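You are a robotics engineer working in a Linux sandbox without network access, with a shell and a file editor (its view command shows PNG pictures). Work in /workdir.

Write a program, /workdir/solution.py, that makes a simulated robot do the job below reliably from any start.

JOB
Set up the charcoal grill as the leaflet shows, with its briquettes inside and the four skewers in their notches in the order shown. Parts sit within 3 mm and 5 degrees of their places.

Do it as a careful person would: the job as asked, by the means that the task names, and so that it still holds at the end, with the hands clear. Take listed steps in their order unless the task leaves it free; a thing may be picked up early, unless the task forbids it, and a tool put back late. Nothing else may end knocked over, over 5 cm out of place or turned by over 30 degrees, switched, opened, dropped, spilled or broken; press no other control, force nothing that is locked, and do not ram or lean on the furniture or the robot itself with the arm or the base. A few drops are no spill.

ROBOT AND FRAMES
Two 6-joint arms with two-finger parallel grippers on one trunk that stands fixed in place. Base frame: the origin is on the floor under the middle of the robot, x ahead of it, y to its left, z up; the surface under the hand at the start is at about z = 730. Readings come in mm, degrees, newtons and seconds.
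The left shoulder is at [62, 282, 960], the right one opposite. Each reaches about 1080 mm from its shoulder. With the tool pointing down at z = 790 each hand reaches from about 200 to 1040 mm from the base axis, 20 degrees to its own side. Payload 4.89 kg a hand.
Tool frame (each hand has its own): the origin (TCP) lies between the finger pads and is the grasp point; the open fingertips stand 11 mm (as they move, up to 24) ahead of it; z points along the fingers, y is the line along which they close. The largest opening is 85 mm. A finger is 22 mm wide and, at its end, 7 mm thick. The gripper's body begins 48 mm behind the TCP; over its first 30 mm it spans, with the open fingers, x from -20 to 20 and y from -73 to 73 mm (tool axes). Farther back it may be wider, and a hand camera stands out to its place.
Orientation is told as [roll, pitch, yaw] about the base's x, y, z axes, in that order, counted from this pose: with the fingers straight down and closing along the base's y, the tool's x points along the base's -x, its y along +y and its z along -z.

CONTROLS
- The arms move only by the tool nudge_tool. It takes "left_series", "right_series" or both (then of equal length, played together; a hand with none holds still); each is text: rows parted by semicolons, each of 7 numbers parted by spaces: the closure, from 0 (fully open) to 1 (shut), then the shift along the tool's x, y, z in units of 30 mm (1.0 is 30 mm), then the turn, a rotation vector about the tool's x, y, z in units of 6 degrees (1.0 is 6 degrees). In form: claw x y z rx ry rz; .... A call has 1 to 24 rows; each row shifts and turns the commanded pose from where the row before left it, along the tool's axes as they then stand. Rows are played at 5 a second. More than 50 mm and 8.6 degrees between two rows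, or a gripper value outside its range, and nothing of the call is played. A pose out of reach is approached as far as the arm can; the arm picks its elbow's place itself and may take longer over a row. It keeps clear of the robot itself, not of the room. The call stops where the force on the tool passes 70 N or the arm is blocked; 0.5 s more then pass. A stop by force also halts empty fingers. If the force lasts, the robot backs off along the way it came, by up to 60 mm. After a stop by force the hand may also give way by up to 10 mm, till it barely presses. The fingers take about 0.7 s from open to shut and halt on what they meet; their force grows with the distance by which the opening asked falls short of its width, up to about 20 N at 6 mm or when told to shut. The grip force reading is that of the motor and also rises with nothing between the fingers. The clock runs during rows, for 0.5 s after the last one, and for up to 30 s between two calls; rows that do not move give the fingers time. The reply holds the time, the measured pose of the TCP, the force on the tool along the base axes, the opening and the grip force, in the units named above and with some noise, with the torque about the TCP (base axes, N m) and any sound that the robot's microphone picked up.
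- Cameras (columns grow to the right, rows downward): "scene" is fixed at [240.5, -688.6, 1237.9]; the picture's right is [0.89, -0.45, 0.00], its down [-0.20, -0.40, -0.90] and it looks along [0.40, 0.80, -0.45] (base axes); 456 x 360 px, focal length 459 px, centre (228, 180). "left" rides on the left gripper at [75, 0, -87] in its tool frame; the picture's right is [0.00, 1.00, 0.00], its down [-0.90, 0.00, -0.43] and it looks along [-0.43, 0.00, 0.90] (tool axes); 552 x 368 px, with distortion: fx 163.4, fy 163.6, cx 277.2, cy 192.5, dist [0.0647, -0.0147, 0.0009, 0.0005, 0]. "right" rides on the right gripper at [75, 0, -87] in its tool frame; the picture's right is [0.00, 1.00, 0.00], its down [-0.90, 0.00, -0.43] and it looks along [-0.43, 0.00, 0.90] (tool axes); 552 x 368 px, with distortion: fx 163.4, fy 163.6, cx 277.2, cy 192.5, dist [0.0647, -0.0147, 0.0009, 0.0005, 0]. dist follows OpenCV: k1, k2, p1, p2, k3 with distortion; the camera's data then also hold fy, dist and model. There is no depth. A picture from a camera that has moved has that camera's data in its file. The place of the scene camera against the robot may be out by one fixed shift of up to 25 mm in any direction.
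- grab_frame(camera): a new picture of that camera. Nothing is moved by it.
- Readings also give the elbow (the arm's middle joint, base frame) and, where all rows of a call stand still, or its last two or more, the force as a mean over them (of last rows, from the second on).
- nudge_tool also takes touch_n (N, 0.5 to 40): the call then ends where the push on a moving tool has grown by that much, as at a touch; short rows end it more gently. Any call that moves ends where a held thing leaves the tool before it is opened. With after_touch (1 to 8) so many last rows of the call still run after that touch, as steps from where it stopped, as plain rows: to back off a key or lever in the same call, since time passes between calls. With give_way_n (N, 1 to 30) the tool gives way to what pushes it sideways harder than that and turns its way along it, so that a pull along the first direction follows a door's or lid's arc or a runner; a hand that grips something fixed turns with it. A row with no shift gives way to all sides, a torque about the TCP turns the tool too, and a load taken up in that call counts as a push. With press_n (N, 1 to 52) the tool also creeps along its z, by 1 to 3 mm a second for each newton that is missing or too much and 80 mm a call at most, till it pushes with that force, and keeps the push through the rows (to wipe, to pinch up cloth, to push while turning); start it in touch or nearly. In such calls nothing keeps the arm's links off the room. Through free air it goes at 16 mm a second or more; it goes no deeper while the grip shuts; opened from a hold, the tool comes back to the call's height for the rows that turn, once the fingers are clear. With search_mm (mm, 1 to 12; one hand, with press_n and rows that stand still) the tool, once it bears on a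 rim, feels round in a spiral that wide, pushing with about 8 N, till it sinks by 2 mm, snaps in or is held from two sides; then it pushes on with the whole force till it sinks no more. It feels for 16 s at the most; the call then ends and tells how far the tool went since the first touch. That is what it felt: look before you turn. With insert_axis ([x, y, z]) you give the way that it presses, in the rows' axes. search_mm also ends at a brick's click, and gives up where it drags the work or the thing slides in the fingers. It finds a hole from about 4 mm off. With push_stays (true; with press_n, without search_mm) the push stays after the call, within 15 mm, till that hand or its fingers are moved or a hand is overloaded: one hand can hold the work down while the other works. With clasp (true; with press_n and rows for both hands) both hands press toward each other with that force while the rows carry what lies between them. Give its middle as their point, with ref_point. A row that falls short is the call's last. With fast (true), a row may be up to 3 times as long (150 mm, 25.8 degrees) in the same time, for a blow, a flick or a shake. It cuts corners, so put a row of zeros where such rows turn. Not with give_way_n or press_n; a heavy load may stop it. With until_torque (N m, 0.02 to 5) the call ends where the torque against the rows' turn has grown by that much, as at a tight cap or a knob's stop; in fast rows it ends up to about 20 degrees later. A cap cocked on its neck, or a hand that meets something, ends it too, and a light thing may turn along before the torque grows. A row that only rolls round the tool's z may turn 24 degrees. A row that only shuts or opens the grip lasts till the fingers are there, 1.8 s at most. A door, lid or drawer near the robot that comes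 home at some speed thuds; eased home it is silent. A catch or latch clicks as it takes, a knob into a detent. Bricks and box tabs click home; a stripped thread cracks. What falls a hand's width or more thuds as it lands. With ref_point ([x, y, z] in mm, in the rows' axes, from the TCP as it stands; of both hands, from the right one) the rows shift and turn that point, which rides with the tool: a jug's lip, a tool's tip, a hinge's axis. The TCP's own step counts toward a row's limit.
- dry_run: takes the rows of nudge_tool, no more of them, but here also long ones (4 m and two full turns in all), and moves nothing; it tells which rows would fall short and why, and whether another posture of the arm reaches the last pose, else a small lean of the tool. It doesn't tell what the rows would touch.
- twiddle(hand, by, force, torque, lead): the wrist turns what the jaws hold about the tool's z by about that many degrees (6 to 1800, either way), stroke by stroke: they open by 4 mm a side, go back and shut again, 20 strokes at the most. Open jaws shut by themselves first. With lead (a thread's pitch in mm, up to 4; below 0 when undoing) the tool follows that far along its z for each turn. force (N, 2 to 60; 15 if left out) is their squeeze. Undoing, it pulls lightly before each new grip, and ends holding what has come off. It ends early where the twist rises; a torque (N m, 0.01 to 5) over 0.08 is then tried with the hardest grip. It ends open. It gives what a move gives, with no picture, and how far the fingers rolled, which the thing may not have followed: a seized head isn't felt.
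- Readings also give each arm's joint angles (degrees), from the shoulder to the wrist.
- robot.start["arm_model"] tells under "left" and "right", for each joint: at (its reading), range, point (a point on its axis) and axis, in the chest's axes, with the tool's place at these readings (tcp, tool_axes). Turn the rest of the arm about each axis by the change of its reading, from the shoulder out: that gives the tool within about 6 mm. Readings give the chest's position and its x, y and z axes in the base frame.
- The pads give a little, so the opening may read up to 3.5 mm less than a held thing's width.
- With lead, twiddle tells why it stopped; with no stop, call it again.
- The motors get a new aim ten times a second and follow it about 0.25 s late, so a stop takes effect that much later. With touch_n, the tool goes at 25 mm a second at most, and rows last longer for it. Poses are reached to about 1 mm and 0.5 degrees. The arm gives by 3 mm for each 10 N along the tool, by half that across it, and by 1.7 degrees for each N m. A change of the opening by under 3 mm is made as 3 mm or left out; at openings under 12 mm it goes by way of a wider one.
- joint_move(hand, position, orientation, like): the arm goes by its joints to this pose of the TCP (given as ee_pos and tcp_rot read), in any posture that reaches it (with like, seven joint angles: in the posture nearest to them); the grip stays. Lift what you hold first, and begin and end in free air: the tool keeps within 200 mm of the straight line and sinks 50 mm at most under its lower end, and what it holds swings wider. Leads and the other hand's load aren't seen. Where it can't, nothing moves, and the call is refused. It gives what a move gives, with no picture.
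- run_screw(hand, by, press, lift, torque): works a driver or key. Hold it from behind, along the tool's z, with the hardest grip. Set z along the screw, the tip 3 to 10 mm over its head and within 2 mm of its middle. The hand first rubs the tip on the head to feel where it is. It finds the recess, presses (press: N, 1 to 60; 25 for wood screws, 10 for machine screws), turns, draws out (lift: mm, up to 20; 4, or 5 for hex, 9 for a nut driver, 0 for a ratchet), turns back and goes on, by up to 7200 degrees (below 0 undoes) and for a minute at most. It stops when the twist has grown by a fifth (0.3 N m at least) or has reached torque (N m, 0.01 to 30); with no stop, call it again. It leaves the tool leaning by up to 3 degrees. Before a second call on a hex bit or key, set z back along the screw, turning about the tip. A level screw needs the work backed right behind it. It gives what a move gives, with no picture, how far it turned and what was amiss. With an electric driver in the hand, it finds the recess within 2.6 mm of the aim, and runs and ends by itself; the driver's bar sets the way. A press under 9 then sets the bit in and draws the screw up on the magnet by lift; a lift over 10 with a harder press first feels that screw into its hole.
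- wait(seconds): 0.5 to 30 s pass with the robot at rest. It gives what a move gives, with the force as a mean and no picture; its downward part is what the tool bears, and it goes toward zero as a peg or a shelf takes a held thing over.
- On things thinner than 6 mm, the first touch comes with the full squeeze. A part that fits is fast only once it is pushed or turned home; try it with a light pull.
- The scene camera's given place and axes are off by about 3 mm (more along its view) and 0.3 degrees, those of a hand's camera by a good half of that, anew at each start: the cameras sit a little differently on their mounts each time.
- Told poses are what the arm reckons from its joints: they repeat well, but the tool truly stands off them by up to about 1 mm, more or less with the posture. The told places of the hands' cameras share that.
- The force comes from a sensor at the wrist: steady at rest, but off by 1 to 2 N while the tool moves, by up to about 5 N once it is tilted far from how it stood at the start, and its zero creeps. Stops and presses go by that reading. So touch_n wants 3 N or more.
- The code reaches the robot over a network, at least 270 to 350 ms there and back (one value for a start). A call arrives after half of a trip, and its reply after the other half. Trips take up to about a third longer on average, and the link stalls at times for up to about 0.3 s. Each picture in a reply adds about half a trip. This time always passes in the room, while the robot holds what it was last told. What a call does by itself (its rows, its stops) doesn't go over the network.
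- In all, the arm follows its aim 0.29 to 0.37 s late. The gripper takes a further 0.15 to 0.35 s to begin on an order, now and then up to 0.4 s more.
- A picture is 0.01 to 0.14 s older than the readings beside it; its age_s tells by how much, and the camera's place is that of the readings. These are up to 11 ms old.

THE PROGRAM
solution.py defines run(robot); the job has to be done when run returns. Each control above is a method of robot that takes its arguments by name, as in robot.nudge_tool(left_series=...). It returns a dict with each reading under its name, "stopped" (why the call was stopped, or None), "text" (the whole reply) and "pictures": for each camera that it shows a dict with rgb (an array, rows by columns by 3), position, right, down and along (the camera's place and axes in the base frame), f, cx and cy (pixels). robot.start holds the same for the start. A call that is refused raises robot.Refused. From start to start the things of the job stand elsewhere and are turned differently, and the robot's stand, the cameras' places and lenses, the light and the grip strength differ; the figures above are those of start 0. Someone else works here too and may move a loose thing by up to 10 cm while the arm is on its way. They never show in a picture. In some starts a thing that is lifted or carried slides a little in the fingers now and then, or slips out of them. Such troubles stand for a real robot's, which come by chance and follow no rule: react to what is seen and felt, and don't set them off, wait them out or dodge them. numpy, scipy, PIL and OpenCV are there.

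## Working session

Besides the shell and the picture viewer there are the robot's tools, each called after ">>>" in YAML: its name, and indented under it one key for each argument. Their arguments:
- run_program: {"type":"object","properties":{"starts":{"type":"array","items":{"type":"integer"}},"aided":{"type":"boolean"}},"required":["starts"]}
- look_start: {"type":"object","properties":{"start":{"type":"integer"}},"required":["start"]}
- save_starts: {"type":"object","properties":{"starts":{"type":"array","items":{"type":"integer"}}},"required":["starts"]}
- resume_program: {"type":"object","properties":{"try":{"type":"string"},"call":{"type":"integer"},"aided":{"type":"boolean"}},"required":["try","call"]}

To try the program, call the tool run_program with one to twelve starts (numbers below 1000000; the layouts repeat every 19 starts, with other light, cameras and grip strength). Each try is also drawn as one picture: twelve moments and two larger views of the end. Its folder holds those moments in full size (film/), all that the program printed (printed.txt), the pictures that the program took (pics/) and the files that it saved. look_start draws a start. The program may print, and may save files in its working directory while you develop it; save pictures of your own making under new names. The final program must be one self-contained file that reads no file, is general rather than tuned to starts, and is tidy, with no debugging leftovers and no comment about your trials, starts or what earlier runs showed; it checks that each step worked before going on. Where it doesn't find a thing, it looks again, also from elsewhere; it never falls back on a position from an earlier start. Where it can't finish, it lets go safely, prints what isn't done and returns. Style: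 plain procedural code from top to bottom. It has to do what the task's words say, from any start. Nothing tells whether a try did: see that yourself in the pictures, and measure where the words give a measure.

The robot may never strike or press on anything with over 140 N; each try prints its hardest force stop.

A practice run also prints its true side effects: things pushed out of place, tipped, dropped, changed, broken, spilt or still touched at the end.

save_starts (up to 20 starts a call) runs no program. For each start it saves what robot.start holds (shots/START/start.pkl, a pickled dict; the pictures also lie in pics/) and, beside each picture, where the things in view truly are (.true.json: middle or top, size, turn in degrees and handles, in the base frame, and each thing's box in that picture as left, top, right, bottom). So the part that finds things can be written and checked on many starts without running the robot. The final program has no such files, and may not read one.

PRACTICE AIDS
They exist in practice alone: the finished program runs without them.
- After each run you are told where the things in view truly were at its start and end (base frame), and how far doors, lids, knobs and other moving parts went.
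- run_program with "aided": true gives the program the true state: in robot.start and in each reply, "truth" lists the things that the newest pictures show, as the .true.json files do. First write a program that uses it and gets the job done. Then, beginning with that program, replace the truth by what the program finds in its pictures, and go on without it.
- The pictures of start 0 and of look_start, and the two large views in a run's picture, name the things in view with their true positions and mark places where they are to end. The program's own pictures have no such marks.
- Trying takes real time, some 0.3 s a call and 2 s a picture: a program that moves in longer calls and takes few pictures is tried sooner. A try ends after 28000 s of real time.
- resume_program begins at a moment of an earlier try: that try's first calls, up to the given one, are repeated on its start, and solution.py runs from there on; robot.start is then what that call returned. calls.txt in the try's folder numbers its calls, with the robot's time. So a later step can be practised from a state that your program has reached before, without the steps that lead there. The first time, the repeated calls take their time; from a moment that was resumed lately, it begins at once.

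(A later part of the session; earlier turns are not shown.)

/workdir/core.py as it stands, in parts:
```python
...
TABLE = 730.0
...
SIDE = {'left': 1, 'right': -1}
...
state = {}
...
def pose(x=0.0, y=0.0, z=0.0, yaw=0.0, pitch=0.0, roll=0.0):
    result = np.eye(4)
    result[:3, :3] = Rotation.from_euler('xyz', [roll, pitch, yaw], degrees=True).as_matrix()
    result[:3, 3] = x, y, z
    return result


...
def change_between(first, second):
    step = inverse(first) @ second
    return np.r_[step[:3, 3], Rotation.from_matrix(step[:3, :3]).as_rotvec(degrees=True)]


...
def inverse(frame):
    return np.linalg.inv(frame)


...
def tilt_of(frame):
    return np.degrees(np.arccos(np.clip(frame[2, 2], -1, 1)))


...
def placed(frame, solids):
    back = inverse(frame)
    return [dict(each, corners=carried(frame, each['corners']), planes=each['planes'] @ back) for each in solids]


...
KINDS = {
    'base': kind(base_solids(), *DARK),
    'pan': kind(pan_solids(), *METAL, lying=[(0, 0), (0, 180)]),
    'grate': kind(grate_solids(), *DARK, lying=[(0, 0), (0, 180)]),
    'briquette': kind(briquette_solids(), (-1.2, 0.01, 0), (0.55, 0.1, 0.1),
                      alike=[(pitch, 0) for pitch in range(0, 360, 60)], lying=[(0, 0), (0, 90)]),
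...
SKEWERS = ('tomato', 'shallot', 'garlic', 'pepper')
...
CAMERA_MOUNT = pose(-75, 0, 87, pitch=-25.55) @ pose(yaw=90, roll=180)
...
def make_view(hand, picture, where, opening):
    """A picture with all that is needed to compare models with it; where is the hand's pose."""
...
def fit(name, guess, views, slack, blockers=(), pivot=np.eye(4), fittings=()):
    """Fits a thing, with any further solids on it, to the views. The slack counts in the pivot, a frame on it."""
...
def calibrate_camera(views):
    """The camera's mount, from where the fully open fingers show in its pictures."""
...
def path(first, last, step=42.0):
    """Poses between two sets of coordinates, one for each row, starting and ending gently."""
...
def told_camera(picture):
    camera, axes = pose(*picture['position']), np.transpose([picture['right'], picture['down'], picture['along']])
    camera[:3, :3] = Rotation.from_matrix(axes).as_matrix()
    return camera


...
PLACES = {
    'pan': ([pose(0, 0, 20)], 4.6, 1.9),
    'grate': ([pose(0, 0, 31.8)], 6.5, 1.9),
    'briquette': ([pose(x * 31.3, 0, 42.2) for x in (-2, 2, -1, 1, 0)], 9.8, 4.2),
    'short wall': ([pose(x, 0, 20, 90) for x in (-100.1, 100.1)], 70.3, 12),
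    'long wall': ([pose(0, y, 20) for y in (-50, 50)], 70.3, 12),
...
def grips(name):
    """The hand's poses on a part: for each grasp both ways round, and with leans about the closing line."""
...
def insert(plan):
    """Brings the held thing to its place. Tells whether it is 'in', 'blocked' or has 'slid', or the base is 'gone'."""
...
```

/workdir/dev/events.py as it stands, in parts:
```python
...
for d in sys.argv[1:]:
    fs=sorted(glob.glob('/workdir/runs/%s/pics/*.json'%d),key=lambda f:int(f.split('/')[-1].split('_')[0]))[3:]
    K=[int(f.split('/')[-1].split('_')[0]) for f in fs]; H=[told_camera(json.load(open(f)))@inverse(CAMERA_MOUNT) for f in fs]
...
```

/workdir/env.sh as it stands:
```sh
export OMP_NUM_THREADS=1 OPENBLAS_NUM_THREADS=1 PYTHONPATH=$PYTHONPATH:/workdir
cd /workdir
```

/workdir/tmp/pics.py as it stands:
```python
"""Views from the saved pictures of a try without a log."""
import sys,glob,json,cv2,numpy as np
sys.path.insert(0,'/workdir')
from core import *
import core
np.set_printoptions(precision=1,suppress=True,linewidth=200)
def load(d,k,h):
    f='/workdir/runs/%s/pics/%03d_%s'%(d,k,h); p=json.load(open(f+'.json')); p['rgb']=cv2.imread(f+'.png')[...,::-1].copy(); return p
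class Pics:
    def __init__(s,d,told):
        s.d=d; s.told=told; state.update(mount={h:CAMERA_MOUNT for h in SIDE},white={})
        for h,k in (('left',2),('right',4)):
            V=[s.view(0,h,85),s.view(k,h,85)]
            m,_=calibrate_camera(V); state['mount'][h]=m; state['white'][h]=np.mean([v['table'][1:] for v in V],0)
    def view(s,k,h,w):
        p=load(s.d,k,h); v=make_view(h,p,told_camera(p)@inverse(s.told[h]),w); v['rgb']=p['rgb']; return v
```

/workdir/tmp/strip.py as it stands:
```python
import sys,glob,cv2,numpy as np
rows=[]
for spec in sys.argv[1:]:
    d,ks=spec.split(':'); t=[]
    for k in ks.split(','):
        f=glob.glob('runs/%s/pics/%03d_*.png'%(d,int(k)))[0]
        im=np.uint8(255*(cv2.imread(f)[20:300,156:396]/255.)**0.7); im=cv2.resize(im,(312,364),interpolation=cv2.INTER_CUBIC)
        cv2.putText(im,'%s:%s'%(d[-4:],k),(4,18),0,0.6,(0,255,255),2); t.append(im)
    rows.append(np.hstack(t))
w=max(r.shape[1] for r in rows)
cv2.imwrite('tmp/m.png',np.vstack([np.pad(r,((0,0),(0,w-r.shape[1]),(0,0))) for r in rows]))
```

```bash
cd /workdir && . ./env.sh; cat src/c_camera.py; ls dev tmp/*.py | tr '\n' ' '; python dev/events.py $(ls runs | grep '^037_')
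```

```text
# ---------------------------------------------------------------- the gripper and its camera

CAMERA_MOUNT = pose(-75, 0, 87, pitch=-25.55) @ pose(yaw=90, roll=180)
# Edges of the left half of the fully open gripper, from which a camera's true mount is found.
GRIPPER_EDGES = np.array([
    [[-10.20, -44.49, -3.38], [-10.30, -44.44, 25.66]], [[11.85, -43.10, -3.11], [11.67, -43.02, 25.68]],
    [[-10.35, -48.26, 26.27], [-10.31, -43.94, 25.95]], [[-18.88, -30.11, 48.71], [-18.90, -22.33, 57.79]],
    [[-11.31, -14.26, 49.45], [-11.30, -8.47, 49.47]], [[-11.32, -5.75, 49.99], [-11.32, -0.60, 51.39]],
    [[-12.82, -73.15, 37.64], [-13.10, -69.82, 62.60]]])


def finger_reach(opening):
    """How far the fingertips stand ahead of the TCP."""
    return np.sqrt(57.5 ** 2 - (max(opening, 11.4) / 2 - 5.7) ** 2) - 33


def gripper_solids(opening):
    """The fingers and the palm, a little oversize."""
    y, tip = opening / 2, -finger_reach(opening)
    finger = [solid(slab(-11.5, 11.5, y - 0.3, y + 8, tip - 0.5) + slab(-11.5, 11.5, y - 0.3, y + 13, tip + 38)),
              solid(slab(-14, 14, y + 1, y + 15, tip + 36) + slab(-14, 14, y + 1, y + 31, tip + 47)
                    + slab(-14, 14, y + 1, y + 32, tip + 58)),
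              solid(slab(-19.5, 19.5, y + 1.5, y + 15, tip + 38.5) + slab(-19.5, 19.5, y + 1.5, y + 15, tip + 50)
                    + slab(-19.5, 19.5, 6, 21, 83)),
              solid(slab(-14, 14, y + 14, y + 32, tip + 52) + slab(-14, 14, 27, 70, 85))]
    palm = solid(slab(-11.5, 11.5, -18, 18, 48.7) + slab(-37, 37, -30, 30, 66) + slab(-38, 38, -38, 38, 95))
    return mirrored(finger, y=True) + [palm]


def project(lens, points):
    """Pixels of points given in the camera's frame; points far outside the view land outside the picture."""
    depth = np.maximum(points[..., 2], 1e-3)
    x, y = points[..., 0] / depth, points[..., 1] / depth
    k1, k2, p1, p2, k3 = lens['dist']
    r2 = np.minimum(x * x + y * y, 4.3)
    scale = np.where(r2 < 4.3, 1 + r2 * (k1 + r2 * (k2 + r2 * k3)), 3)
    return np.stack([lens['cx'] + lens['f'] * (x * scale + 2 * p1 * x * y + p2 * (r2 + 2 * x * x)),
                     lens['cy'] + lens['fy'] * (y * scale + p1 * (r2 + 2 * y * y) + 2 * p2 * x * y)], -1)


def pixel_rays(lens, shape):
    """The ray of every second pixel, in the camera's frame."""
    rows, columns = np.mgrid[0:shape[0]:2, 0:shape[1]:2]
    matrix = np.array([[lens['f'], 0, lens['cx']], [0, lens['fy'], lens['cy']], [0, 0, 1]])
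    pixels = np.stack([columns, rows], -1).reshape(-1, 1, 2).astype(float)
    flat = cv2.undistortPoints(pixels, matrix, np.array(lens['dist']))
    return unit(np.c_[flat[:, 0], np.ones(len(flat))]).reshape(*rows.shape, 3)


def make_view(hand, picture, where, opening):
    """A picture with all that is needed to compare models with it; where is the hand's pose."""
    mount = state['mount'][hand]
    image = cv2.GaussianBlur(picture['rgb'].astype(np.float32), (0, 0), 0.6)
    lens = {key: picture[key] for key in ('f', 'fy', 'cx', 'cy', 'dist')}
    rays = pixel_rays(lens, image.shape)
    hidden = np.isfinite(first_hit(gripper_solids(opening), mount[:3, 3], rays.reshape(-1, 3) @ mount[:3, :3].T))
    free = cv2.resize(1 - hidden.reshape(rays.shape[:2]).astype(np.float32), image.shape[1::-1])
    free[:3] = free[-3:] = free[:, :3] = free[:, -3:] = 0
    red, green, blue = np.moveaxis(np.log(image + 6), 2, 0)
    tones = np.dstack([(red + green + blue) / 3, red - green, green - blue])
    seen = tones[free > 0.5]
    grey = seen[np.linalg.norm(seen[:, 1:] - state['white'].get(hand, np.median(seen[:, 1:], 0)), axis=1) < 0.1]
    table = np.r_[np.percentile(grey[:, 0], 65), np.median(grey[:, 1:], 0)]
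    grain = np.median(np.linalg.norm(image[:200, 1:] - image[:200, :-1], axis=2)) / 1.73
    return {'where': where, 'mount': mount, 'camera': where @ mount, 'lens': lens, 'rays': rays, 'image': image,
            'free': free, 'tones': (tones - table).astype(np.float32), 'table': table, 'grain': grain}


def pixels_of(view, points):
    return project(view['lens'], carried(inverse(view['camera']), points))


def sample(image, pixels):
    pixels = np.clip(pixels, -9, 9000).astype(np.float32)
    return cv2.remap(image, pixels[..., 0], pixels[..., 1], cv2.INTER_LINEAR)


def likeness(model, tones):
    return np.exp(-0.5 * np.minimum(((tones - model['colour']) / model['spread']) ** 4, 50).sum(-1))

tmp/a.py tmp/an.py tmp/an2.py tmp/an3.py tmp/an4.py tmp/briq.py tmp/c1.py tmp/c2.py tmp/calls.py tmp/core12.py tmp/e.py tmp/hullb.py tmp/hx.py tmp/inj_pan.py tmp/leaf.py tmp/off34.py tmp/off41.py tmp/old_space.py tmp/p1004.py tmp/p1004b.py tmp/p2.py tmp/panflip.py tmp/panmodel.py tmp/parkchk.py tmp/pics.py tmp/pl.py tmp/sf.py tmp/sl.py tmp/strip.py tmp/sv.py tmp/sv2.py tmp/t1.py tmp/t2.py tmp/t414.py tmp/t804.py tmp/t818.py tmp/tdrag.py tmp/v94.py  dev: acc.py basetest.py brief.sh cache.py chain.py collect.py data.py ends.py endview.py ev.sh events.py exp_skewer.py exp_skewer2.py exp_skewer3.py hardheld.py harness.py heldtest.py heldx.py hunttest.py inj.py lab.py letgo.py loose.py merits.py pancache.py plantest.py post.py regress.py relocate.py restock.py resume.py rl.py searchsum.py searchtest.py seats.py seg.sh skew.py skewfits.py slides.py slips.py slots.py slots2.py stock.py sub.py topview.py track.py traveltest.py wallheld.py wallheld2.py 037_start1000 [(58, 15, [410.0, 434.0]), (261, 10, [635.0, 150.0]), (312, 12, [635.0, 271.0])]
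037_start1001 [(251, 8, [687.0, 228.0]), (384, 10, [829.0, 105.0]), (534, 8, [613.0, 100.0])]
037_start1002 [(375, 14, [632.0, -137.0])]
037_start1003 []
037_start1004 [(148, 15, [668.0, 100.0]), (194, 15, [668.0, 100.0]), (237, 14, [669.0, 100.0]), (253, 5, [732.0, 361.0]), (266, 6, [695.0, 407.0]), (410, 12, [734.0, 415.0]), (453, 13, [669.0, 98.0]), (495, 14, [668.0, 100.0]), (536, 13, [668.0, 100.0]), (578, 14, [668.0, 101.0]), (619, 13, [668.0, 100.0]), (660, 13, [668.0, 100.0]), (702, 14, [668.0, 100.0]), (743, 14, [668.0, 102.0]), (784, 14, [669.0, 101.0]), (825, 14, [669.0, 100.0]), (866, 14, [668.0, 101.0])]
037_start1005 [(52, 6, [589.0, 390.0]), (306, 10, [786.0, 169.0])]
037_start1006 [(153, 3, [534.0, 558.0])]
037_start1007 [(243, 10, [685.0, 48.0])]
037_start1008 []
037_start1009 [(330, 10, [696.0, 283.0]), (558, 9, [566.0, 173.0])]
037_start1010 [(320, 10, [841.0, 200.0]), (354, 10, [842.0, 200.0]), (510, 6, [663.0, 173.0])]
037_start1011 [(107, 6, [738.0, 274.0])]
```

```bash
cd /workdir && . ./env.sh; cat dev/wallheld2.py | head -70; cat dev/slides.py | head -40; ls runs | cut -c1-3 | uniq -c | tr '\n' ' '; ls runs/*/log.pkl | cut -c6-8 | uniq -c | tr '\n' ' '; nproc
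```

```text
from dev.rl import *
D=pickle.load(open(sys.argv[1],'rb')); res=[]
for e in D:
    v=dict(e['view']); v['image']=cv2.GaussianBlur(v['rgb'].astype(np.float32),(0,0),0.6); v['free']=np.float32(v['free'])/255
    own=[dict(v,camera=v['mount'])]; n=e['name']; down=-v['where'][2,:3]
    if e['first']: ref=None
    r=dict(e); r.pop('view'); r['top']=abs(e['pinch'][2,2])>0.5 and abs(e['pinch'][1,1])>0.9 and abs(e['pinch'][0,3])<1 and e['pinch'][2,3]<60
    r['near0']=fit(n,e['taken'],own,(0.5,.2,.4,.2,.3,.2),pivot=e['pinch'])
    r['near1']=fit(n,e['taken'],own,(2,.3,.8,.2,.3,.3),pivot=e['pinch'])
    r['far']=[fit(n,pose(*d*down)@e['taken'],own,(5,.3,4,.3,4,.3),pivot=e['pinch']) for d in (0,7,15,23)]
    if e['first']: ref=r['near1'][0]
    r['ref']=ref; r['near2']=fit(n,ref,own,(0.3,.2,.3,.2,.2,.2),pivot=e['pinch']) if ref is not None else r['near1']
    res.append(r)
pickle.dump(res,open(sys.argv[2],'wb'))
import sys,re,glob
for f in sorted(glob.glob('/workdir/runs/%s_*/log.txt'%sys.argv[1])):
    L=open(f).read().split('\n'); n=0
    for i,l in enumerate(L):
        m=re.search(r'HELD (.*) (True|False) d \[(.*)\] w (\S+) nominal ERR \[(.*)\] (\S+) tilt (\S+)/(\S+)',l)
        if m:
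            n+=1; e=[float(x) for x in m[5].split()]
            if max(map(abs,e))>2.2 or abs(float(m[6]))>2 or abs(float(m[7])-float(m[8]))>2 or m[2]=='False': print(f.split('/')[-2][4:],l.replace('HELD','')[:140])
    print(f.split('/')[-2],n,'held looks')
      1 002       1 003       1 004      10 005       9 006       1 007       8 008      12 009       1 010       1 011       1 012       1 013       1 014       6 015       3 016       3 017      12 018      12 019       1 020      12 021      12 022      12 023      12 024       4 026      12 027      12 028      12 029       1 030      12 031      12 032      12 033      12 034       4 035      12 036      12 037       1 038      10 039       4 040      12 041      10 005       9 006       1 007       8 008      12 009       6 015       3 016       3 017      12 018      12 019       1 020      12 021      12 022      12 023       4 026      12 027      12 028       1 030      12 031      12 032      12 033       4 035      12 036       1 038      10 039       4 040 1
```

```bash
cd /workdir && . ./env.sh; cat dev/rl.py; cat dev/wallheld.py; for r in 028 031 032 033 036; do echo "run $r: $(cat runs/${r}_*/log.txt | grep -c 'HELD.*wall') wall looks; truth: $(cat runs/${r}_*/log.txt | grep 'HELD.*wall' | grep -c ERR); False: $(cat runs/${r}_*/log.txt | grep -c 'HELD.*wall False')"; done; grep -H 'HELD.* False' runs/03[1236]_*/log.txt | cut -c6-200; ls -la tmp/*.pkl | head -30; df -h . | tail -1; free -g | head -2
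```

```text
"""Run-log access: views by call number (1-based as in log.txt), with truth."""
from dev.lab import *
import pickle
def unpack(r):
    r=dict(r); r['pictures']={k:dict(p,rgb=cv2.imdecode(p['rgb'],1)) for k,p in r['pictures'].items()}; return r
class Run:
    def __init__(s,name):
        s.dir=glob.glob('/workdir/runs/%s'%name)[0]; d=pickle.load(open(s.dir+'/log.pkl','rb')); s.log=d['log']; s.start=unpack(d['start']); s.d=d
        state.update(reply=s.start,mount={h:CAMERA_MOUNT for h in SIDE},white={})
        s.told={h:inverse(read_pose(h))@told_camera(s.start['pictures'][h]) for h in SIDE}
        s.looks=[k+1 for k,e in enumerate(s.log) if e[0]=='grab_frame']
        s.mount=dict(state['mount']); s.white={}
        for h in SIDE:
            k=[k for k in s.looks if s.log[k-1][1]['camera']==h][0]
            state['reply']=s.start; V=[make_view(h,s.start['pictures'][h],read_pose(h),85),s.view(k)]
            s.mount[h],_=calibrate_camera(V); s.white[h]=np.mean([v['table'][1:] for v in V],0)
        state.update(mount=s.mount,white=s.white)
    def reply(s,k):
        while k>0 and s.log[k-1][0]=='grab_frame': k-=1
        return s.log[k-1][2] if k else s.start
    def view(s,k):
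        state.update(mount=s.mount,white=s.white)
        m,kw,r=s.log[k-1]; h=kw['camera']; p=unpack(r)['pictures'][h]
        v=make_view(h,p,told_camera(p)@inverse(s.told[h]),s.reply(k)[h+'_grip_width']); v['truth']=r.get('truth'); v['k']=k; v['rgb']=p['rgb']; v['w']=s.reply(k)[h+'_grip_width']; return v
def bright(v,g=0.6,s=1):
    im=(255*(v['rgb'][...,::-1]/255.)**g).astype(np.uint8)
    return cv2.resize(im,None,fx=s,fy=s,interpolation=cv2.INTER_CUBIC) if s!=1 else im
def tr(v,name,near=None):
    T=[tpose(t)[1] for t in v['truth'] if NAMES.get(t['name'])==name]
    return min(T,key=lambda p:np.linalg.norm(p[:3,3]-(v['where'] if near is None else near)[:3,3]))
"""Collects in-hand views of walls with the truth."""
from dev.rl import *
out=[]
for d in sys.argv[2:]:
    run=os.path.basename(d)
    if not os.path.exists(d+'/log.pkl'): continue
    try: R=Run(run)
    except Exception as e: continue
    last=None
    for h in R.d['held']:
        if 'wall' not in h['name']: continue
        v=R.view(h['k']); n=h['name']; first=h['taken'] is not last; last=h['taken']
        T=[t for t in v['truth'] or [] if NAMES.get(t['name'])==n]
        if not T: continue
        f=v['where']@h['taken']; c=middle_of(n,f); t=min(T,key=lambda t:np.linalg.norm(t['centre']-c))
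        v=dict(v); v.pop('truth'); v.pop('tones'); v.pop('rays'); v['image']=None; v['free']=np.uint8(v['free']*255)
        out.append(dict(run=run,k=h['k'],name=n,first=first,taken=h['taken'],pinch=h['pinch'],view=v,err=(t['centre']-c)@f[:3,:3],tilt=t['tilt'],nom=tilt_of(f)))
pickle.dump(out,open(sys.argv[1],'wb')); print(len(out))
run 028: 151 wall looks; truth: 151; False: 3
run 031: 0 wall looks; truth: 0; False: 0
run 032: 154 wall looks; truth: 154; False: 4
run 033: 129 wall looks; truth: 129; False: 5
run 036: 157 wall looks; truth: 157; False: 5
031_start815/log.txt:[109 270s]   HELD briquette False d [0.3 0. -0.2 0. 0. 0. ] w 56.0 F 40.8 nominal ERR [-1.2 1.8 10.1] 0.5 tilt 1/0.2
031_start818/log.txt:[91 209s]   HELD briquette False d [0.8 -0. 0.5 -0. 0. -0. ] w 56.0 F 44.6 nominal ERR [-1.1 1.7 3.8] 0.3 tilt 0/0.3
031_start818/log.txt:[156 363s]   HELD briquette False d [0.2 0. 0.1 0. 0. -0. ] w 56.0 F 44.8 nominal ERR [-0.2 0.4 6.1] -0.4 tilt 2/0.3
031_start818/log.txt:[182 435s]   HELD briquette False d [0.1 0. 0.1 0. 0. -0. ] w 56.0 F 44.3 nominal ERR [0. 1.3 4.6] -0.3 tilt 0/0.0
031_start819/log.txt:[191 457s]   HELD briquette False d [0.1 -0. 0.4 -0. -0. 0. ] w 56.0 F 40.7 nominal ERR [-0.9 -0.1 0.7] -0.4 tilt 0/0.1
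031_start822/log.txt:[225 591s]   HELD briquette False d [0.2 -0. 0.1 -0. 0. 0. ] w 56.0 F 21.1 nominal ERR [0.6 0.2 4.1] -0.1 tilt 0/0.2
032_start826/log.txt:[272 601s]   HELD long wall False d [0.7 -0. -0.3 0. -0. 0.2] w 9.9 F 30.9 nominal ERR [1.1 0.1 3.6] 0.3 tilt 2/2.3
032_start826/log.txt:[302 690s]   HELD long wall False d [0.6 0.1 -0.2 -0.1 0.1 -0. ] w 9.9 F 31.1 nominal ERR [1.9 -0.1 4.3] 0.3 tilt 2/2.4
032_start826/log.txt:[330 775s]   HELD long wall False d [0.1 0. -0. -0. 0. -0.1] w 9.9 F 30.8 nominal ERR [2.8 -0.3 25. ] -0.3 tilt 0/0.4
032_start832/log.txt:[85 185s]   HELD briquette False d [0. -0. 0. -0. 0. 0.] w 56.1 F 29.7 nominal ERR [1.6 1.2 6.6] -0.0 tilt 1/0.1
032_start834/log.txt:[221 488s]   HELD short wall False d [-0.5 -0. -0.1 -0.1 0.1 -0. ] w 9.9 F 38.9 nominal ERR [1.8 1. 4. ] 0.5 tilt 5/5.3
033_start837/log.txt:[113 285s]   HELD briquette False d [-0.4 0. 0.1 0. -0. 0. ] w 55.9 F 29.3 nominal ERR [-0.9 0.6 11.6] 0.3 tilt 6/0.1
033_start837/log.txt:[176 424s]   HELD briquette False d [0.7 -0. 0. 0. -0. -0. ] w 55.9 F 30.4 nominal ERR [0.1 -0.4 0.4] -0.2 tilt 0/0.1
033_start837/log.txt:[276 653s]   HELD short wall False d [0.3 -0.1 -0.1 0. -0. -0. ] w 10.0 F 30.0 nominal ERR [-0.3 0.3 6.4] 0.4 tilt 0/0.3
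033_start840/log.txt:[302 716s]   HELD long wall False d [0.3 -0.4 -0.2 0.3 0. 0. ] w 10.1 F 32.7 nominal ERR [1.3 0.9 18.9] 0.1 tilt 0/0.4
033_start840/log.txt:[344 852s]   HELD long wall False d [-0.1 0.2 0.2 -0.1 0.2 -0.3] w 10.1 F 32.9 nominal ERR [-0.4 0.9 6.2] 0.4 tilt 2/2.5
033_start843/log.txt:[185 452s]   HELD briquette False d [-0.1 -0. 0. -0. 0. -0. ] w 55.9 F 28.7 nominal ERR [2.5 1.1 5.3] -0.0 tilt 1/0.4
033_start843/log.txt:[335 785s]   HELD long wall False d [0.4 -0.4 -0.1 0.3 0. 0.1] w 10.0 F 28.6 nominal ERR [1.9 -0.1 18. ] -0.2 tilt 1/0.2
033_start844/log.txt:[181 425s]   HELD briquette False d [-0.3 -0. -0.3 0. 0. -0. ] w 56.0 F 24.5 nominal ERR [-0.6 -1.4 4.4] -0.3 tilt 1/0.3
033_start844/log.txt:[328 852s]   HELD short wall False d [-0.4 -0.1 -0.4 0. -0.3 -0. ] w 10.0 F 24.2 nominal ERR [0.6 -0.3 0.6] -0.5 tilt 5/5.3
033_start846/log.txt:[201 548s]   HELD briquette False d [-0.7 -0. -0.2 -0. 0. 0. ] w 56.2 F 23.5 nominal ERR [0.1 0. 9. ] -0.2 tilt 5/0.2
036_start912/log.txt:[153 354s]   HELD briquette False d [-0. -0. -0. -0. -0. 0.] w 56.0 F 25.8 nominal ERR [0.1 0.9 9.4] -0.3 tilt 1/0.1
036_start913/log.txt:[259 597s]   HELD short wall False d [-0.7 -0. -0.2 -0. 0. -0. ] w 9.9 F 26.1 nominal ERR [-0.3 -0.4 6.4] 0.2 tilt 5/5.7
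036_start913/log.txt:[285 674s]   HELD short wall False d [0.3 -0.2 0. -0. -0. 0.1] w 9.9 F 26.2 nominal ERR [0.6 0.4 16.2] -0.2 tilt 1/0.1
036_start915/log.txt:[92 220s]   HELD briquette False d [0.1 -0. 0.1 -0. 0. 0. ] w 56.0 F 35.1 nominal ERR [0.5 -1. 4.8] 0.4 tilt 2/0.2
036_start917/log.txt:[106 241s]   HELD briquette False d [0. -0. 0. -0. 0. 0.] w 56.0 F 22.6 nominal ERR [0.5 0.1 6. ] -0.1 tilt 0/0.1
036_start917/log.txt:[137 328s]   HELD briquette False d [-0.1 0. -0. 0. -0. -0. ] w 56.0 F 22.8 nominal ERR [0.5 0.6 10.4] -0.2 tilt 1/0.4
036_start917/log.txt:[259 600s]   HELD short wall False d [-0.5 0. -0.3 0. -0.2 0. ] w 10.0 F 22.5 nominal ERR [1.1 0.2 1.2] -0.1 tilt 6/5.8
036_start918/log.txt:[166 402s]   HELD briquette False d [-0.5 0. 0.1 0. 0. -0.1] w 56.1 F 35.8 nominal ERR [1.3 -0.3 5.8] 0.6 tilt 1/0.4
036_start918/log.txt:[317 744s]   HELD long wall False d [-0. -0.2 -0.2 0.1 0. 0. ] w 9.9 F 35.1 nominal ERR [0.6 1.1 5.6] -0.2 tilt 2/2.5
036_start920/log.txt:[259 594s]   HELD short wall False d [0.2 -0.2 0.1 -0.1 0.2 0.1] w 10.0 F 23.9 nominal ERR [1.1 0.2 1.3] -0.1 tilt 5/5.4
036_start925/log.txt:[176 402s]   HELD briquette False d [-0.9 0. 0.2 0. 0. 0. ] w 55.9 F 29.0 nominal ERR [0.5 -1.2 1.2] 0.3 tilt 1/0.2
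-rw-r--r-- 1 agent agent  49862 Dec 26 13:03 tmp/c1.pkl
-rw-r--r-- 1 agent agent  44878 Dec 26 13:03 tmp/c2.pkl
-rw-r--r-- 1 agent agent 691895 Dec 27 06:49 tmp/heldx.pkl
-rw-r--r-- 1 agent agent 849900 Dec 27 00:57 tmp/hh1.pkl
-rw-r--r-- 1 agent agent 983515 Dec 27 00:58 tmp/hh2.pkl
-rw-r--r-- 1 agent agent 124575 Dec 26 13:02 tmp/o1.pkl
-rw-r--r-- 1 agent agent 112147 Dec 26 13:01 tmp/o2.pkl
-rw-r--r-- 1 agent agent 455745 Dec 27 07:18 tmp/skewfits.pkl
-rw-r--r-- 1 agent agent 276336 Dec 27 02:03 tmp/sl1.pkl
-rw-r--r-- 1 agent agent 296944 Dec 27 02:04 tmp/sl2.pkl
-rw-r--r-- 1 agent agent 595168 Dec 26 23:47 tmp/wr1.pkl
-rw-r--r-- 1 agent agent 726558 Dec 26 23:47 tmp/wr2.pkl
/dev/vda        252G   19G   63G  24% /
               total        used        free      shared  buff/cache   available
Mem:               3           0           3           0           0           3
```

```bash
cd /workdir && . ./env.sh; cat tmp/p1004.py | head -30; cat > tmp/w41.py <<'EOF'
import sys; sys.path.insert(0,'tmp')
from pics import *
import pickle
def told_of(d):
    # the told mount: from the start picture and the nominal start pose is not saved, so use the mount of the picture files
    return None
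EOF
python - <<'EOF'
import json
print(json.load(open('/workdir/runs/041_start1110/pics/257_left.json')))
EOF
ls runs/041_start1110; ls shots | tr '\n' ' '
```

```text
from tmp.pics import *
import pickle
d=pickle.load(open('runs/038_start1004/log.pkl','rb')); st=pickle.loads(d['states'][0]['state']); H=d['held'][0]
P=Pics('037_start1004',st['told mount'])
print([change_between(st['mount'][h],state['mount'][h]) for h in SIDE])
base=[t for t in st['things'] if t['name']=='base'][0]['pose']
for k in (54,56,60):
    v=P.view(k,'left',76); own=[dict(v,camera=v['mount'])]; down=-v['where'][2,:3]
    n,e=fit('pan',H['taken'],own,(0.5,0.2,0.4,0.2,0.3,0.2),pivot=H['pinch']); print(k,v['where'][:3,3],'near',change_between(H['taken'],n),round(e,2))
    for dp in (0,7,15,23):
        n,e=fit('pan',pose(*dp*down)@H['taken'],own,(5,0.3,4,0.3,4,0.3),pivot=H['pinch']); print('   far',change_between(H['taken'],n),round(e,2))
    if k>54:
        base,e=fit('base',base,[v],(4,4,0.7,0.3,0.3,2),placed(v['where']@H['taken'],KINDS['pan']['solids'])); print('   base',base[:3,3],yaw_of(base),e)
v=P.view(71,'left',85); base,e=fit('base',base,[v],(3,3,0.7,0.3,0.3,2),placed(base@pose(0,0,20),KINDS['pan']['solids'])); print('   base',base[:3,3],yaw_of(base),e)
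seat=base@pose(0,0,20,180); f,e,c=judge('pan',seat,[v],[dict(name='base',pose=base)],(4,4,2,2,2,4)); print(change_between(seat,f),e,c,f[:3,3])
{'position': [664.4, 110.4, 1010.2], 'right': [0.9496, 0.3134, 0.0007], 'down': [0.2835, -0.8602, 0.4237], 'along': [0.1334, -0.4022, -0.9058], 'f': 163.4, 'cx': 277.2, 'cy': 192.5, 'fy': 163.6, 'dist': [0.0647, -0.0147, 0.0009, 0.0005, 0], 'model': 'radial', 'age_s': 0.033}
calls.txt
film
film.png
pics
printed.txt
solution.py
0 1 10 11 12 13 14 15 16 17 18 2 3 4 5 6 604 7 8 9 
```

```bash
cd /workdir && . ./env.sh; cat > tmp/w41.py <<'EOF'
import sys; sys.path.insert(0,'tmp')
from pics import *
def go(d,name,ks):
    P=Pics(d,{h:CAMERA_MOUNT for h in SIDE})
    G=[g for g in grips(name) if g['cost']==0 and g['pinch'][0,0]>0]
    for k in ks:
        v=P.view(k,'left',10); own=[dict(v,camera=v['mount'])]; down=-v['where'][2,:3]
        if k==ks[0]:
            g=max(G,key=lambda g:fit(name,inverse(g['hold']),own,(0.5,0.2,0.4,0.2,0.3,0.2),pivot=g['pinch'])[1]); taken=inverse(g['hold']); print(d,'lean',tilt_of(g['pinch']),'hand tilt',tilt_of(v['where']))
        n,e=fit(name,taken,own,(0.5,0.2,0.4,0.2,0.3,0.2),pivot=g['pinch']); s='%d near %s %.2f |'%(k,change_between(taken,n)[[0,2,4]],e)
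        for dp in (0,7,15,23):
            n,e=fit(name,pose(*dp*down)@taken,own,(1,0.3,4,0.3,0.5,0.3),pivot=g['pinch']); s+=' %s %.2f'%(change_between(taken,n)[[0,2,4]],e)
        print(s)
go('041_start1110','short wall',[257,259,262,291,293,296,325,327,330,358,360,363])
import os
for d,k0,name in (('041_start1104',230,'short wall'),('041_start1104',265,'short wall'),('041_start1102',314,'long wall'),('041_start1103',342,'long wall'),('041_start1108',380,'long wall')):
    K=sorted(int(os.path.basename(f)[:3]) for f in glob.glob('runs/%s/pics/*_left.json'%d)); i=K.index(k0); go(d,name,K[i-2:i+1])
EOF
python tmp/w41.py
```

```text
041_start1110 lean 0.0 hand tilt 0.48104372785066946
257 near [ 0.1 -0.1 -0.1] 0.86 | [ 0.5 -1.7 -0. ] 0.98 [ 0.6 -1.7 -0. ] 0.96 [ 1.7 -8.8 -0.1] 0.59 [  1.  -16.1  -0. ] 0.56
259 near [-0.2 -0.2 -0.3] 0.89 | [ 0.2 -0.7 -0.6] 0.89 [ 1.2 -6.1  0.1] 0.93 [ 1.5 -7.1  0.2] 0.90 [  2.  -24.7   0.2] 0.78
262 near [-0.5 -0.4 -0.2] 0.78 | [ 0.4 -1.5 -0.5] 0.93 [ 1.3 -5.9 -0.1] 0.96 [ 1.6 -7.2  0.1] 0.94 [  2.4 -22.2  -0.1] 0.59
291 near [ 0.2 -0.1 -0.1] 0.85 | [ 0.6 -1.8  0.1] 0.98 [ 0.7 -2.   0. ] 0.99 [  0.8 -16.    0.1] 0.51 [  1.  -18.7   0. ] 0.42
293 near [-0.2 -0.2 -0.3] 0.85 | [ 0.1 -0.6 -0.5] 0.85 [ 1.  -5.3  0.1] 0.94 [ 1.4 -7.3  0.3] 0.81 [  1.1 -24.9   0.2] 0.58
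296 near [-0.2 -0.3 -0.3] 0.70 | [ 0.4 -1.5 -0.5] 0.88 [ 1.3 -5.8 -0. ] 0.95 [ 1.5 -6.5  0. ] 0.94 [  2.9 -14.5  -0.1] 0.69
325 near [ 0.  -0.2  0. ] 0.85 | [ 0.8 -2.2  0. ] 0.94 [ 0.9 -2.4 -0. ] 0.90 [ 1.  -7.5 -0. ] 0.70 [  0.9 -18.3  -0. ] 0.49
327 near [-0.6 -0.3 -0.1] 0.79 | [-0.3 -1.3 -0.1] 0.88 [ 0.6 -5.2  0.3] 0.87 [ 1.  -7.4  0.6] 0.80 [  2.2 -19.1  -0. ] 0.53
330 near [-0.5 -0.3 -0.2] 0.70 | [-0.  -1.4 -0.2] 0.96 [ 1.  -5.7  0.1] 0.94 [  1.8 -12.2  -0.1] 0.70 [  1.9 -18.9   0. ] 0.53
358 near [ 0.2 -0.1  0. ] 0.85 | [ 0.6 -1.7  0.2] 0.97 [ 0.7 -1.8  0.2] 0.98 [ 1.6 -8.1 -0.2] 0.64 [  0.8 -21.7  -0. ] 0.37
360 near [-0.2 -0.3 -0.1] 0.85 | [ 0.2 -1.4 -0.2] 0.92 [ 0.9 -5.1  0.3] 0.94 [  2.2 -13.5  -0.1] 0.64 [  2.6 -13.8  -0.2] 0.69
363 near [-0.2 -0.4 -0.2] 0.92 | [ 0.2 -1.  -0.3] 0.95 [ 1.1 -5.5  0.2] 0.98 [ 1.6 -7.6  0.1] 0.63 [  2.1 -17.3   0. ] 0.41
041_start1104 lean 39.99999999999999 hand tilt 0.32617446562374963
221 near [-0.4  0.2  0. ] 0.46 | [-0.9 -0.8  0. ] 0.46 [-4.  -6.6 -0. ] 0.65 [ -8.6 -11.   -0. ] 0.60 [-15.5 -18.7   0. ] 0.50
228 near [-0.7  0.  -0. ] 0.38 | [-0.9 -0.8  0. ] 0.48 [-2.9 -4.   0. ] 0.40 [-10.1 -10.    0.1] 0.57 [-15.4 -18.9  -0. ] 0.51
230 near [-0.   0.1  0. ] 0.52 | [-0.1  0.3  0. ] 0.61 [-2.3 -3.7  0. ] 0.64 [-10.2 -13.9  -0. ] 0.52 [-12.7 -18.4   0. ] 0.52
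041_start1104 lean 0.0 hand tilt 0.3454809637121423
259 near [-0.1 -0.2 -0.1] 0.76 | [ 0.9 -2.9 -0.1] 0.94 [ 1.  -2.9 -0.1] 0.94 [  1.2 -10.4  -0. ] 0.54 [  1.  -20.9   0. ] 0.41
261 near [-0.3 -0.2 -0.1] 0.70 | [ 0.2 -2.6 -0.3] 0.93 [ 0.9 -5.9 -0. ] 0.90 [ 1.1 -6.4  0.1] 0.92 [  3.9 -21.3  -0.2] 0.61
265 near [ 0. -0. -0.] 0.49 | [ 0.5 -3.  -0.4] 0.81 [ 1.3 -7.   0. ] 0.82 [ 1.5 -7.3 -0. ] 0.88 [  2.7 -21.7  -0. ] 0.68Traceback (most recent call last):
  File "/workdir/tmp/w41.py", line 17, in <module>
    K=sorted(int(os.path.basename(f)[:3]) for f in glob.glob('runs/%s/pics/*_left.json'%d)); i=K.index(k0); go(d,name,K[i-2:i+1])
                                                                                                            ~~^^^^^^^^^^^^^^^^^^^
  File "/workdir/tmp/w41.py", line 4, in go
    P=Pics(d,{h:CAMERA_MOUNT for h in SIDE})
  File "/workdir/tmp/pics.py", line 13, in __init__
    V=[s.view(0,h,85),s.view(k,h,85)]
                      ~~~~~~^^^^^^^^
  File "/workdir/tmp/pics.py", line 16, in view
    p=load(s.d,k,h); v=make_view(h,p,told_camera(p)@inverse(s.told[h]),w); v['rgb']=p['rgb']; return v
  File "/workdir/tmp/pics.py", line 8, in load
    f='/workdir/runs/%s/pics/%03d_%s'%(d,k,h); p=json.load(open(f+'.json')); p['rgb']=cv2.imread(f+'.png')[...,::-1].copy(); return p
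                                                           ~~~~^^^^^^^^^^^
FileNotFoundError: [Errno 2] No such file or directory: '/workdir/runs/041_start1102/pics/004_right.json'
```

```bash
cd /workdir && . ./env.sh; cat > dev/endfit.py <<'EOF'
"""Offsets of the four skewers from their places, measured in the last look-round of each try of a batch."""
import sys,os; sys.path.insert(0,'/workdir/tmp')
from pics import *
for d in sorted(x for x in os.listdir('/workdir/runs') if x.startswith(sys.argv[1]+'_')):
    F=sorted((int(os.path.basename(f).split('_')[0]),os.path.basename(f).split('_')[1][:-5]) for f in glob.glob('/workdir/runs/%s/pics/*.json'%d))
    state.update(mount={h:CAMERA_MOUNT for h in SIDE},white={})
    def view(k,h,w):
        p=load(d,k,h); return make_view(h,p,told_camera(p)@inverse(CAMERA_MOUNT),w)
    for h in SIDE:
        V=[view(k,h,85) for k in [k for k,g in F if g==h][:2]]
        state['mount'][h]=calibrate_camera(V)[0]; state['white'][h]=np.mean([v['table'][1:] for v in V],0)
    V=[view(k,h,0) for k,h in F[-4:]]
    c=np.mean([v['camera'][:2,3] for v in V],0)
    fit_=[s for n in ('short wall','long wall','rail') for p in PLACES[n][0] for s in placed(p,KINDS[n]['solids'])]
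    guess=BASE=None
    x,y,a=map(float,dict(l.split('=') for l in sys.argv[2].split(';'))[d.split('start')[1]].split())
    base,e=fit('base',pose(x,y,TABLE,a+180*(a<0)),V,(2,2,1,.3,.3,1),fittings=fit_)
    s='%s base d %s %.2f |'%(d[-4:],base[:3,3]-[x,y,TABLE],e); block=placed(base,fit_)
    for n in SKEWERS:
        seat=base@PLACES[n][0][0]; f,e=fit(n,seat,V,(4,3,3,0.1,2,3),block); ch=change_between(seat,f)
        s+=' %s %.1fmm %.1fdeg (%.2f)'%(n[:3],np.linalg.norm(ch[:3]),np.linalg.norm(ch[4:]),e)
    print(s)
EOF
python dev/endfit.py 041 "1100=670 107 -89;1101=655 216 -77;1102=573 102 -92;1103=524 126 -94;1104=563 195 -85;1105=659 151 82;1106=519 124 23;1107=625 128 -93;1108=683 177 -90;1109=573 115 -121;1110=516 102 -85;1111=514 174 -94"
python tmp/strip.py 041_start1106:443,445,448,457,459 041_start1111:442,444,447,456,458 2>&1 | tail -1; ls runs/041_start1106/pics/4[3-6]*.png runs/041_start1111/pics/4[3-6]*.png runs/041_start1108/pics/2[0-4]*.png runs/041_start1109/pics/{19,20,21,22}*.png | sed 's/.*start//; s/.pics//' | tr '\n' ' '
```

```text
1100 base d [0.3 0.3 1.2] 0.64 | tom 1.1mm 0.4deg (0.90) sha 1.1mm 0.5deg (0.90) gar 0.7mm 0.2deg (0.82) pep 1.6mm 0.2deg (0.73)
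1101 base d [-0.8 -0.8 -0.1] 0.58 | tom 0.9mm 0.4deg (0.76) sha 0.9mm 0.2deg (0.84) gar 0.7mm 0.6deg (0.76) pep 1.3mm 0.2deg (0.69)
1102 base d [ 0.4  0.  -0.1] 0.64 | tom 1.0mm 0.5deg (0.88) sha 0.7mm 0.5deg (0.91) gar 1.0mm 0.3deg (0.80) pep 0.8mm 0.2deg (0.75)
1103 base d [0.7 0.3 0.3] 0.61 | tom 1.2mm 0.4deg (0.82) sha 0.7mm 0.8deg (0.81) gar 1.2mm 0.3deg (0.77) pep 1.2mm 0.5deg (0.66)
1104 base d [-0.7 -0.4 -1. ] 0.66 | tom 0.7mm 0.3deg (0.86) sha 0.7mm 0.3deg (0.86) gar 0.6mm 0.3deg (0.80) pep 1.3mm 0.6deg (0.71)
1105 base d [ 1.  -0.9  0.1] 0.69 | tom 0.6mm 0.4deg (0.83) sha 0.5mm 0.1deg (0.86) gar 0.8mm 0.5deg (0.82) pep 1.1mm 0.7deg (0.68)
1106 base d [1.  0.3 1. ] 0.68 | tom 1.4mm 0.6deg (0.87) sha 1.1mm 0.8deg (0.86) gar 1.1mm 0.3deg (0.83) pep 1.1mm 0.6deg (0.76)
1107 base d [ 0.4 -0.8 -0.7] 0.64 | tom 1.5mm 0.6deg (0.85) sha 1.1mm 0.2deg (0.83) gar 0.7mm 0.5deg (0.75) pep 1.5mm 0.1deg (0.73)
1108 base d [ 0.6  0.8 -0.2] 0.62 | tom 1.5mm 0.3deg (0.86) sha 1.3mm 0.3deg (0.87) gar 1.1mm 0.7deg (0.84) pep 1.5mm 0.9deg (0.76)
1109 base d [-0.7 -1.7  0.1] 0.67 | tom 0.5mm 0.2deg (0.91) sha 0.7mm 0.3deg (0.89) gar 0.8mm 0.1deg (0.84) pep 0.8mm 0.4deg (0.73)
1110 base d [ 0.5 -0.5  0.7] 0.64 | tom 0.9mm 0.3deg (0.85) sha 1.0mm 0.3deg (0.84) gar 1.1mm 0.3deg (0.80) pep 1.6mm 0.2deg (0.65)
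1111 base d [ 0.7 -0.1  0.3] 0.65 | tom 1.0mm 0.5deg (0.86) sha 0.5mm 0.7deg (0.86) gar 0.8mm 0.1deg (0.79) pep 0.8mm 0.5deg (0.71)
1106/431_right.png 1106/433_right.png 1106/435_right.png 1106/443_right.png 1106/445_right.png 1106/448_right.png 1106/457_right.png 1106/459_right.png 1106/461_right.png 1106/463_right.png 1106/467_right.png 1106/469_right.png 1108/200_left.png 1108/203_left.png 1108/206_left.png 1108/212_left.png 1108/216_left.png 1108/218_left.png 1108/230_left.png 1108/232_left.png 1108/236_left.png 1108/238_left.png 1108/241_left.png 1108/243_left.png 1108/249_left.png 1109/192_left.png 1109/196_left.png 1109/198_left.png 1109/204_left.png 1109/213_left.png 1109/217_left.png 1109/219_left.png 1109/221_left.png 1109/227_left.png 1109/229_left.png 1111/431_right.png 1111/434_right.png 1111/442_right.png 1111/444_right.png 1111/447_right.png 1111/456_right.png 1111/458_right.png 1111/460_right.png 1111/462_right.png 1111/466_right.png 1111/468_right.png 
```

```bash
cd /workdir && . ./env.sh; for s in 1102:300,320 1103:325,345 1108:365,385 1111:90,106; do d=${s%%:*}; r=${s##*:}; ls runs/041_start$d/pics/*.png | sed 's/.*\///; s/_.*//' | awk -v a=${r%,*} -v b=${r#*,} '$1+0>=a && $1+0<=b' | tr '\n' ','; echo " $d"; done; cat > tmp/strip2.py <<'EOF'
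import sys,glob,cv2,numpy as np
rows=[]
for spec in sys.argv[1:]:
    t=[]
    for part in spec.split('+'):
        d,k,n=part.split(':'); F=sorted(glob.glob('runs/%s/pics/*.png'%d),key=lambda f:int(f.split('/')[-1].split('_')[0])); K=[int(f.split('/')[-1].split('_')[0]) for f in F]
        i=K.index(int(k))
        for j in range(i-int(n)+1,i+1):
            im=np.uint8(255*(cv2.imread(F[j])[:300,126:426]/255.)**0.7)
            cv2.putText(im,'%s:%s'%(d[-4:],K[j]),(4,18),0,0.6,(0,255,255),2); t.append(im)
    rows.append(np.hstack(t))
w=max(r.shape[1] for r in rows)
cv2.imwrite('tmp/m.png',np.vstack([np.pad(r,((0,0),(0,w-r.shape[1]),(0,0))) for r in rows]))
EOF
python tmp/strip2.py 041_start1102:314:3+041_start1103:342:3 041_start1108:380:3+041_start1108:230:3 041_start1109:227:6 041_start1106:457:3+041_start1111:456:3
```

```text
300,302,304,306,312,314, 1102
331,333,336,340,342, 1103
366,368,374,376,380, 1108
095,097,100,105, 1111
```

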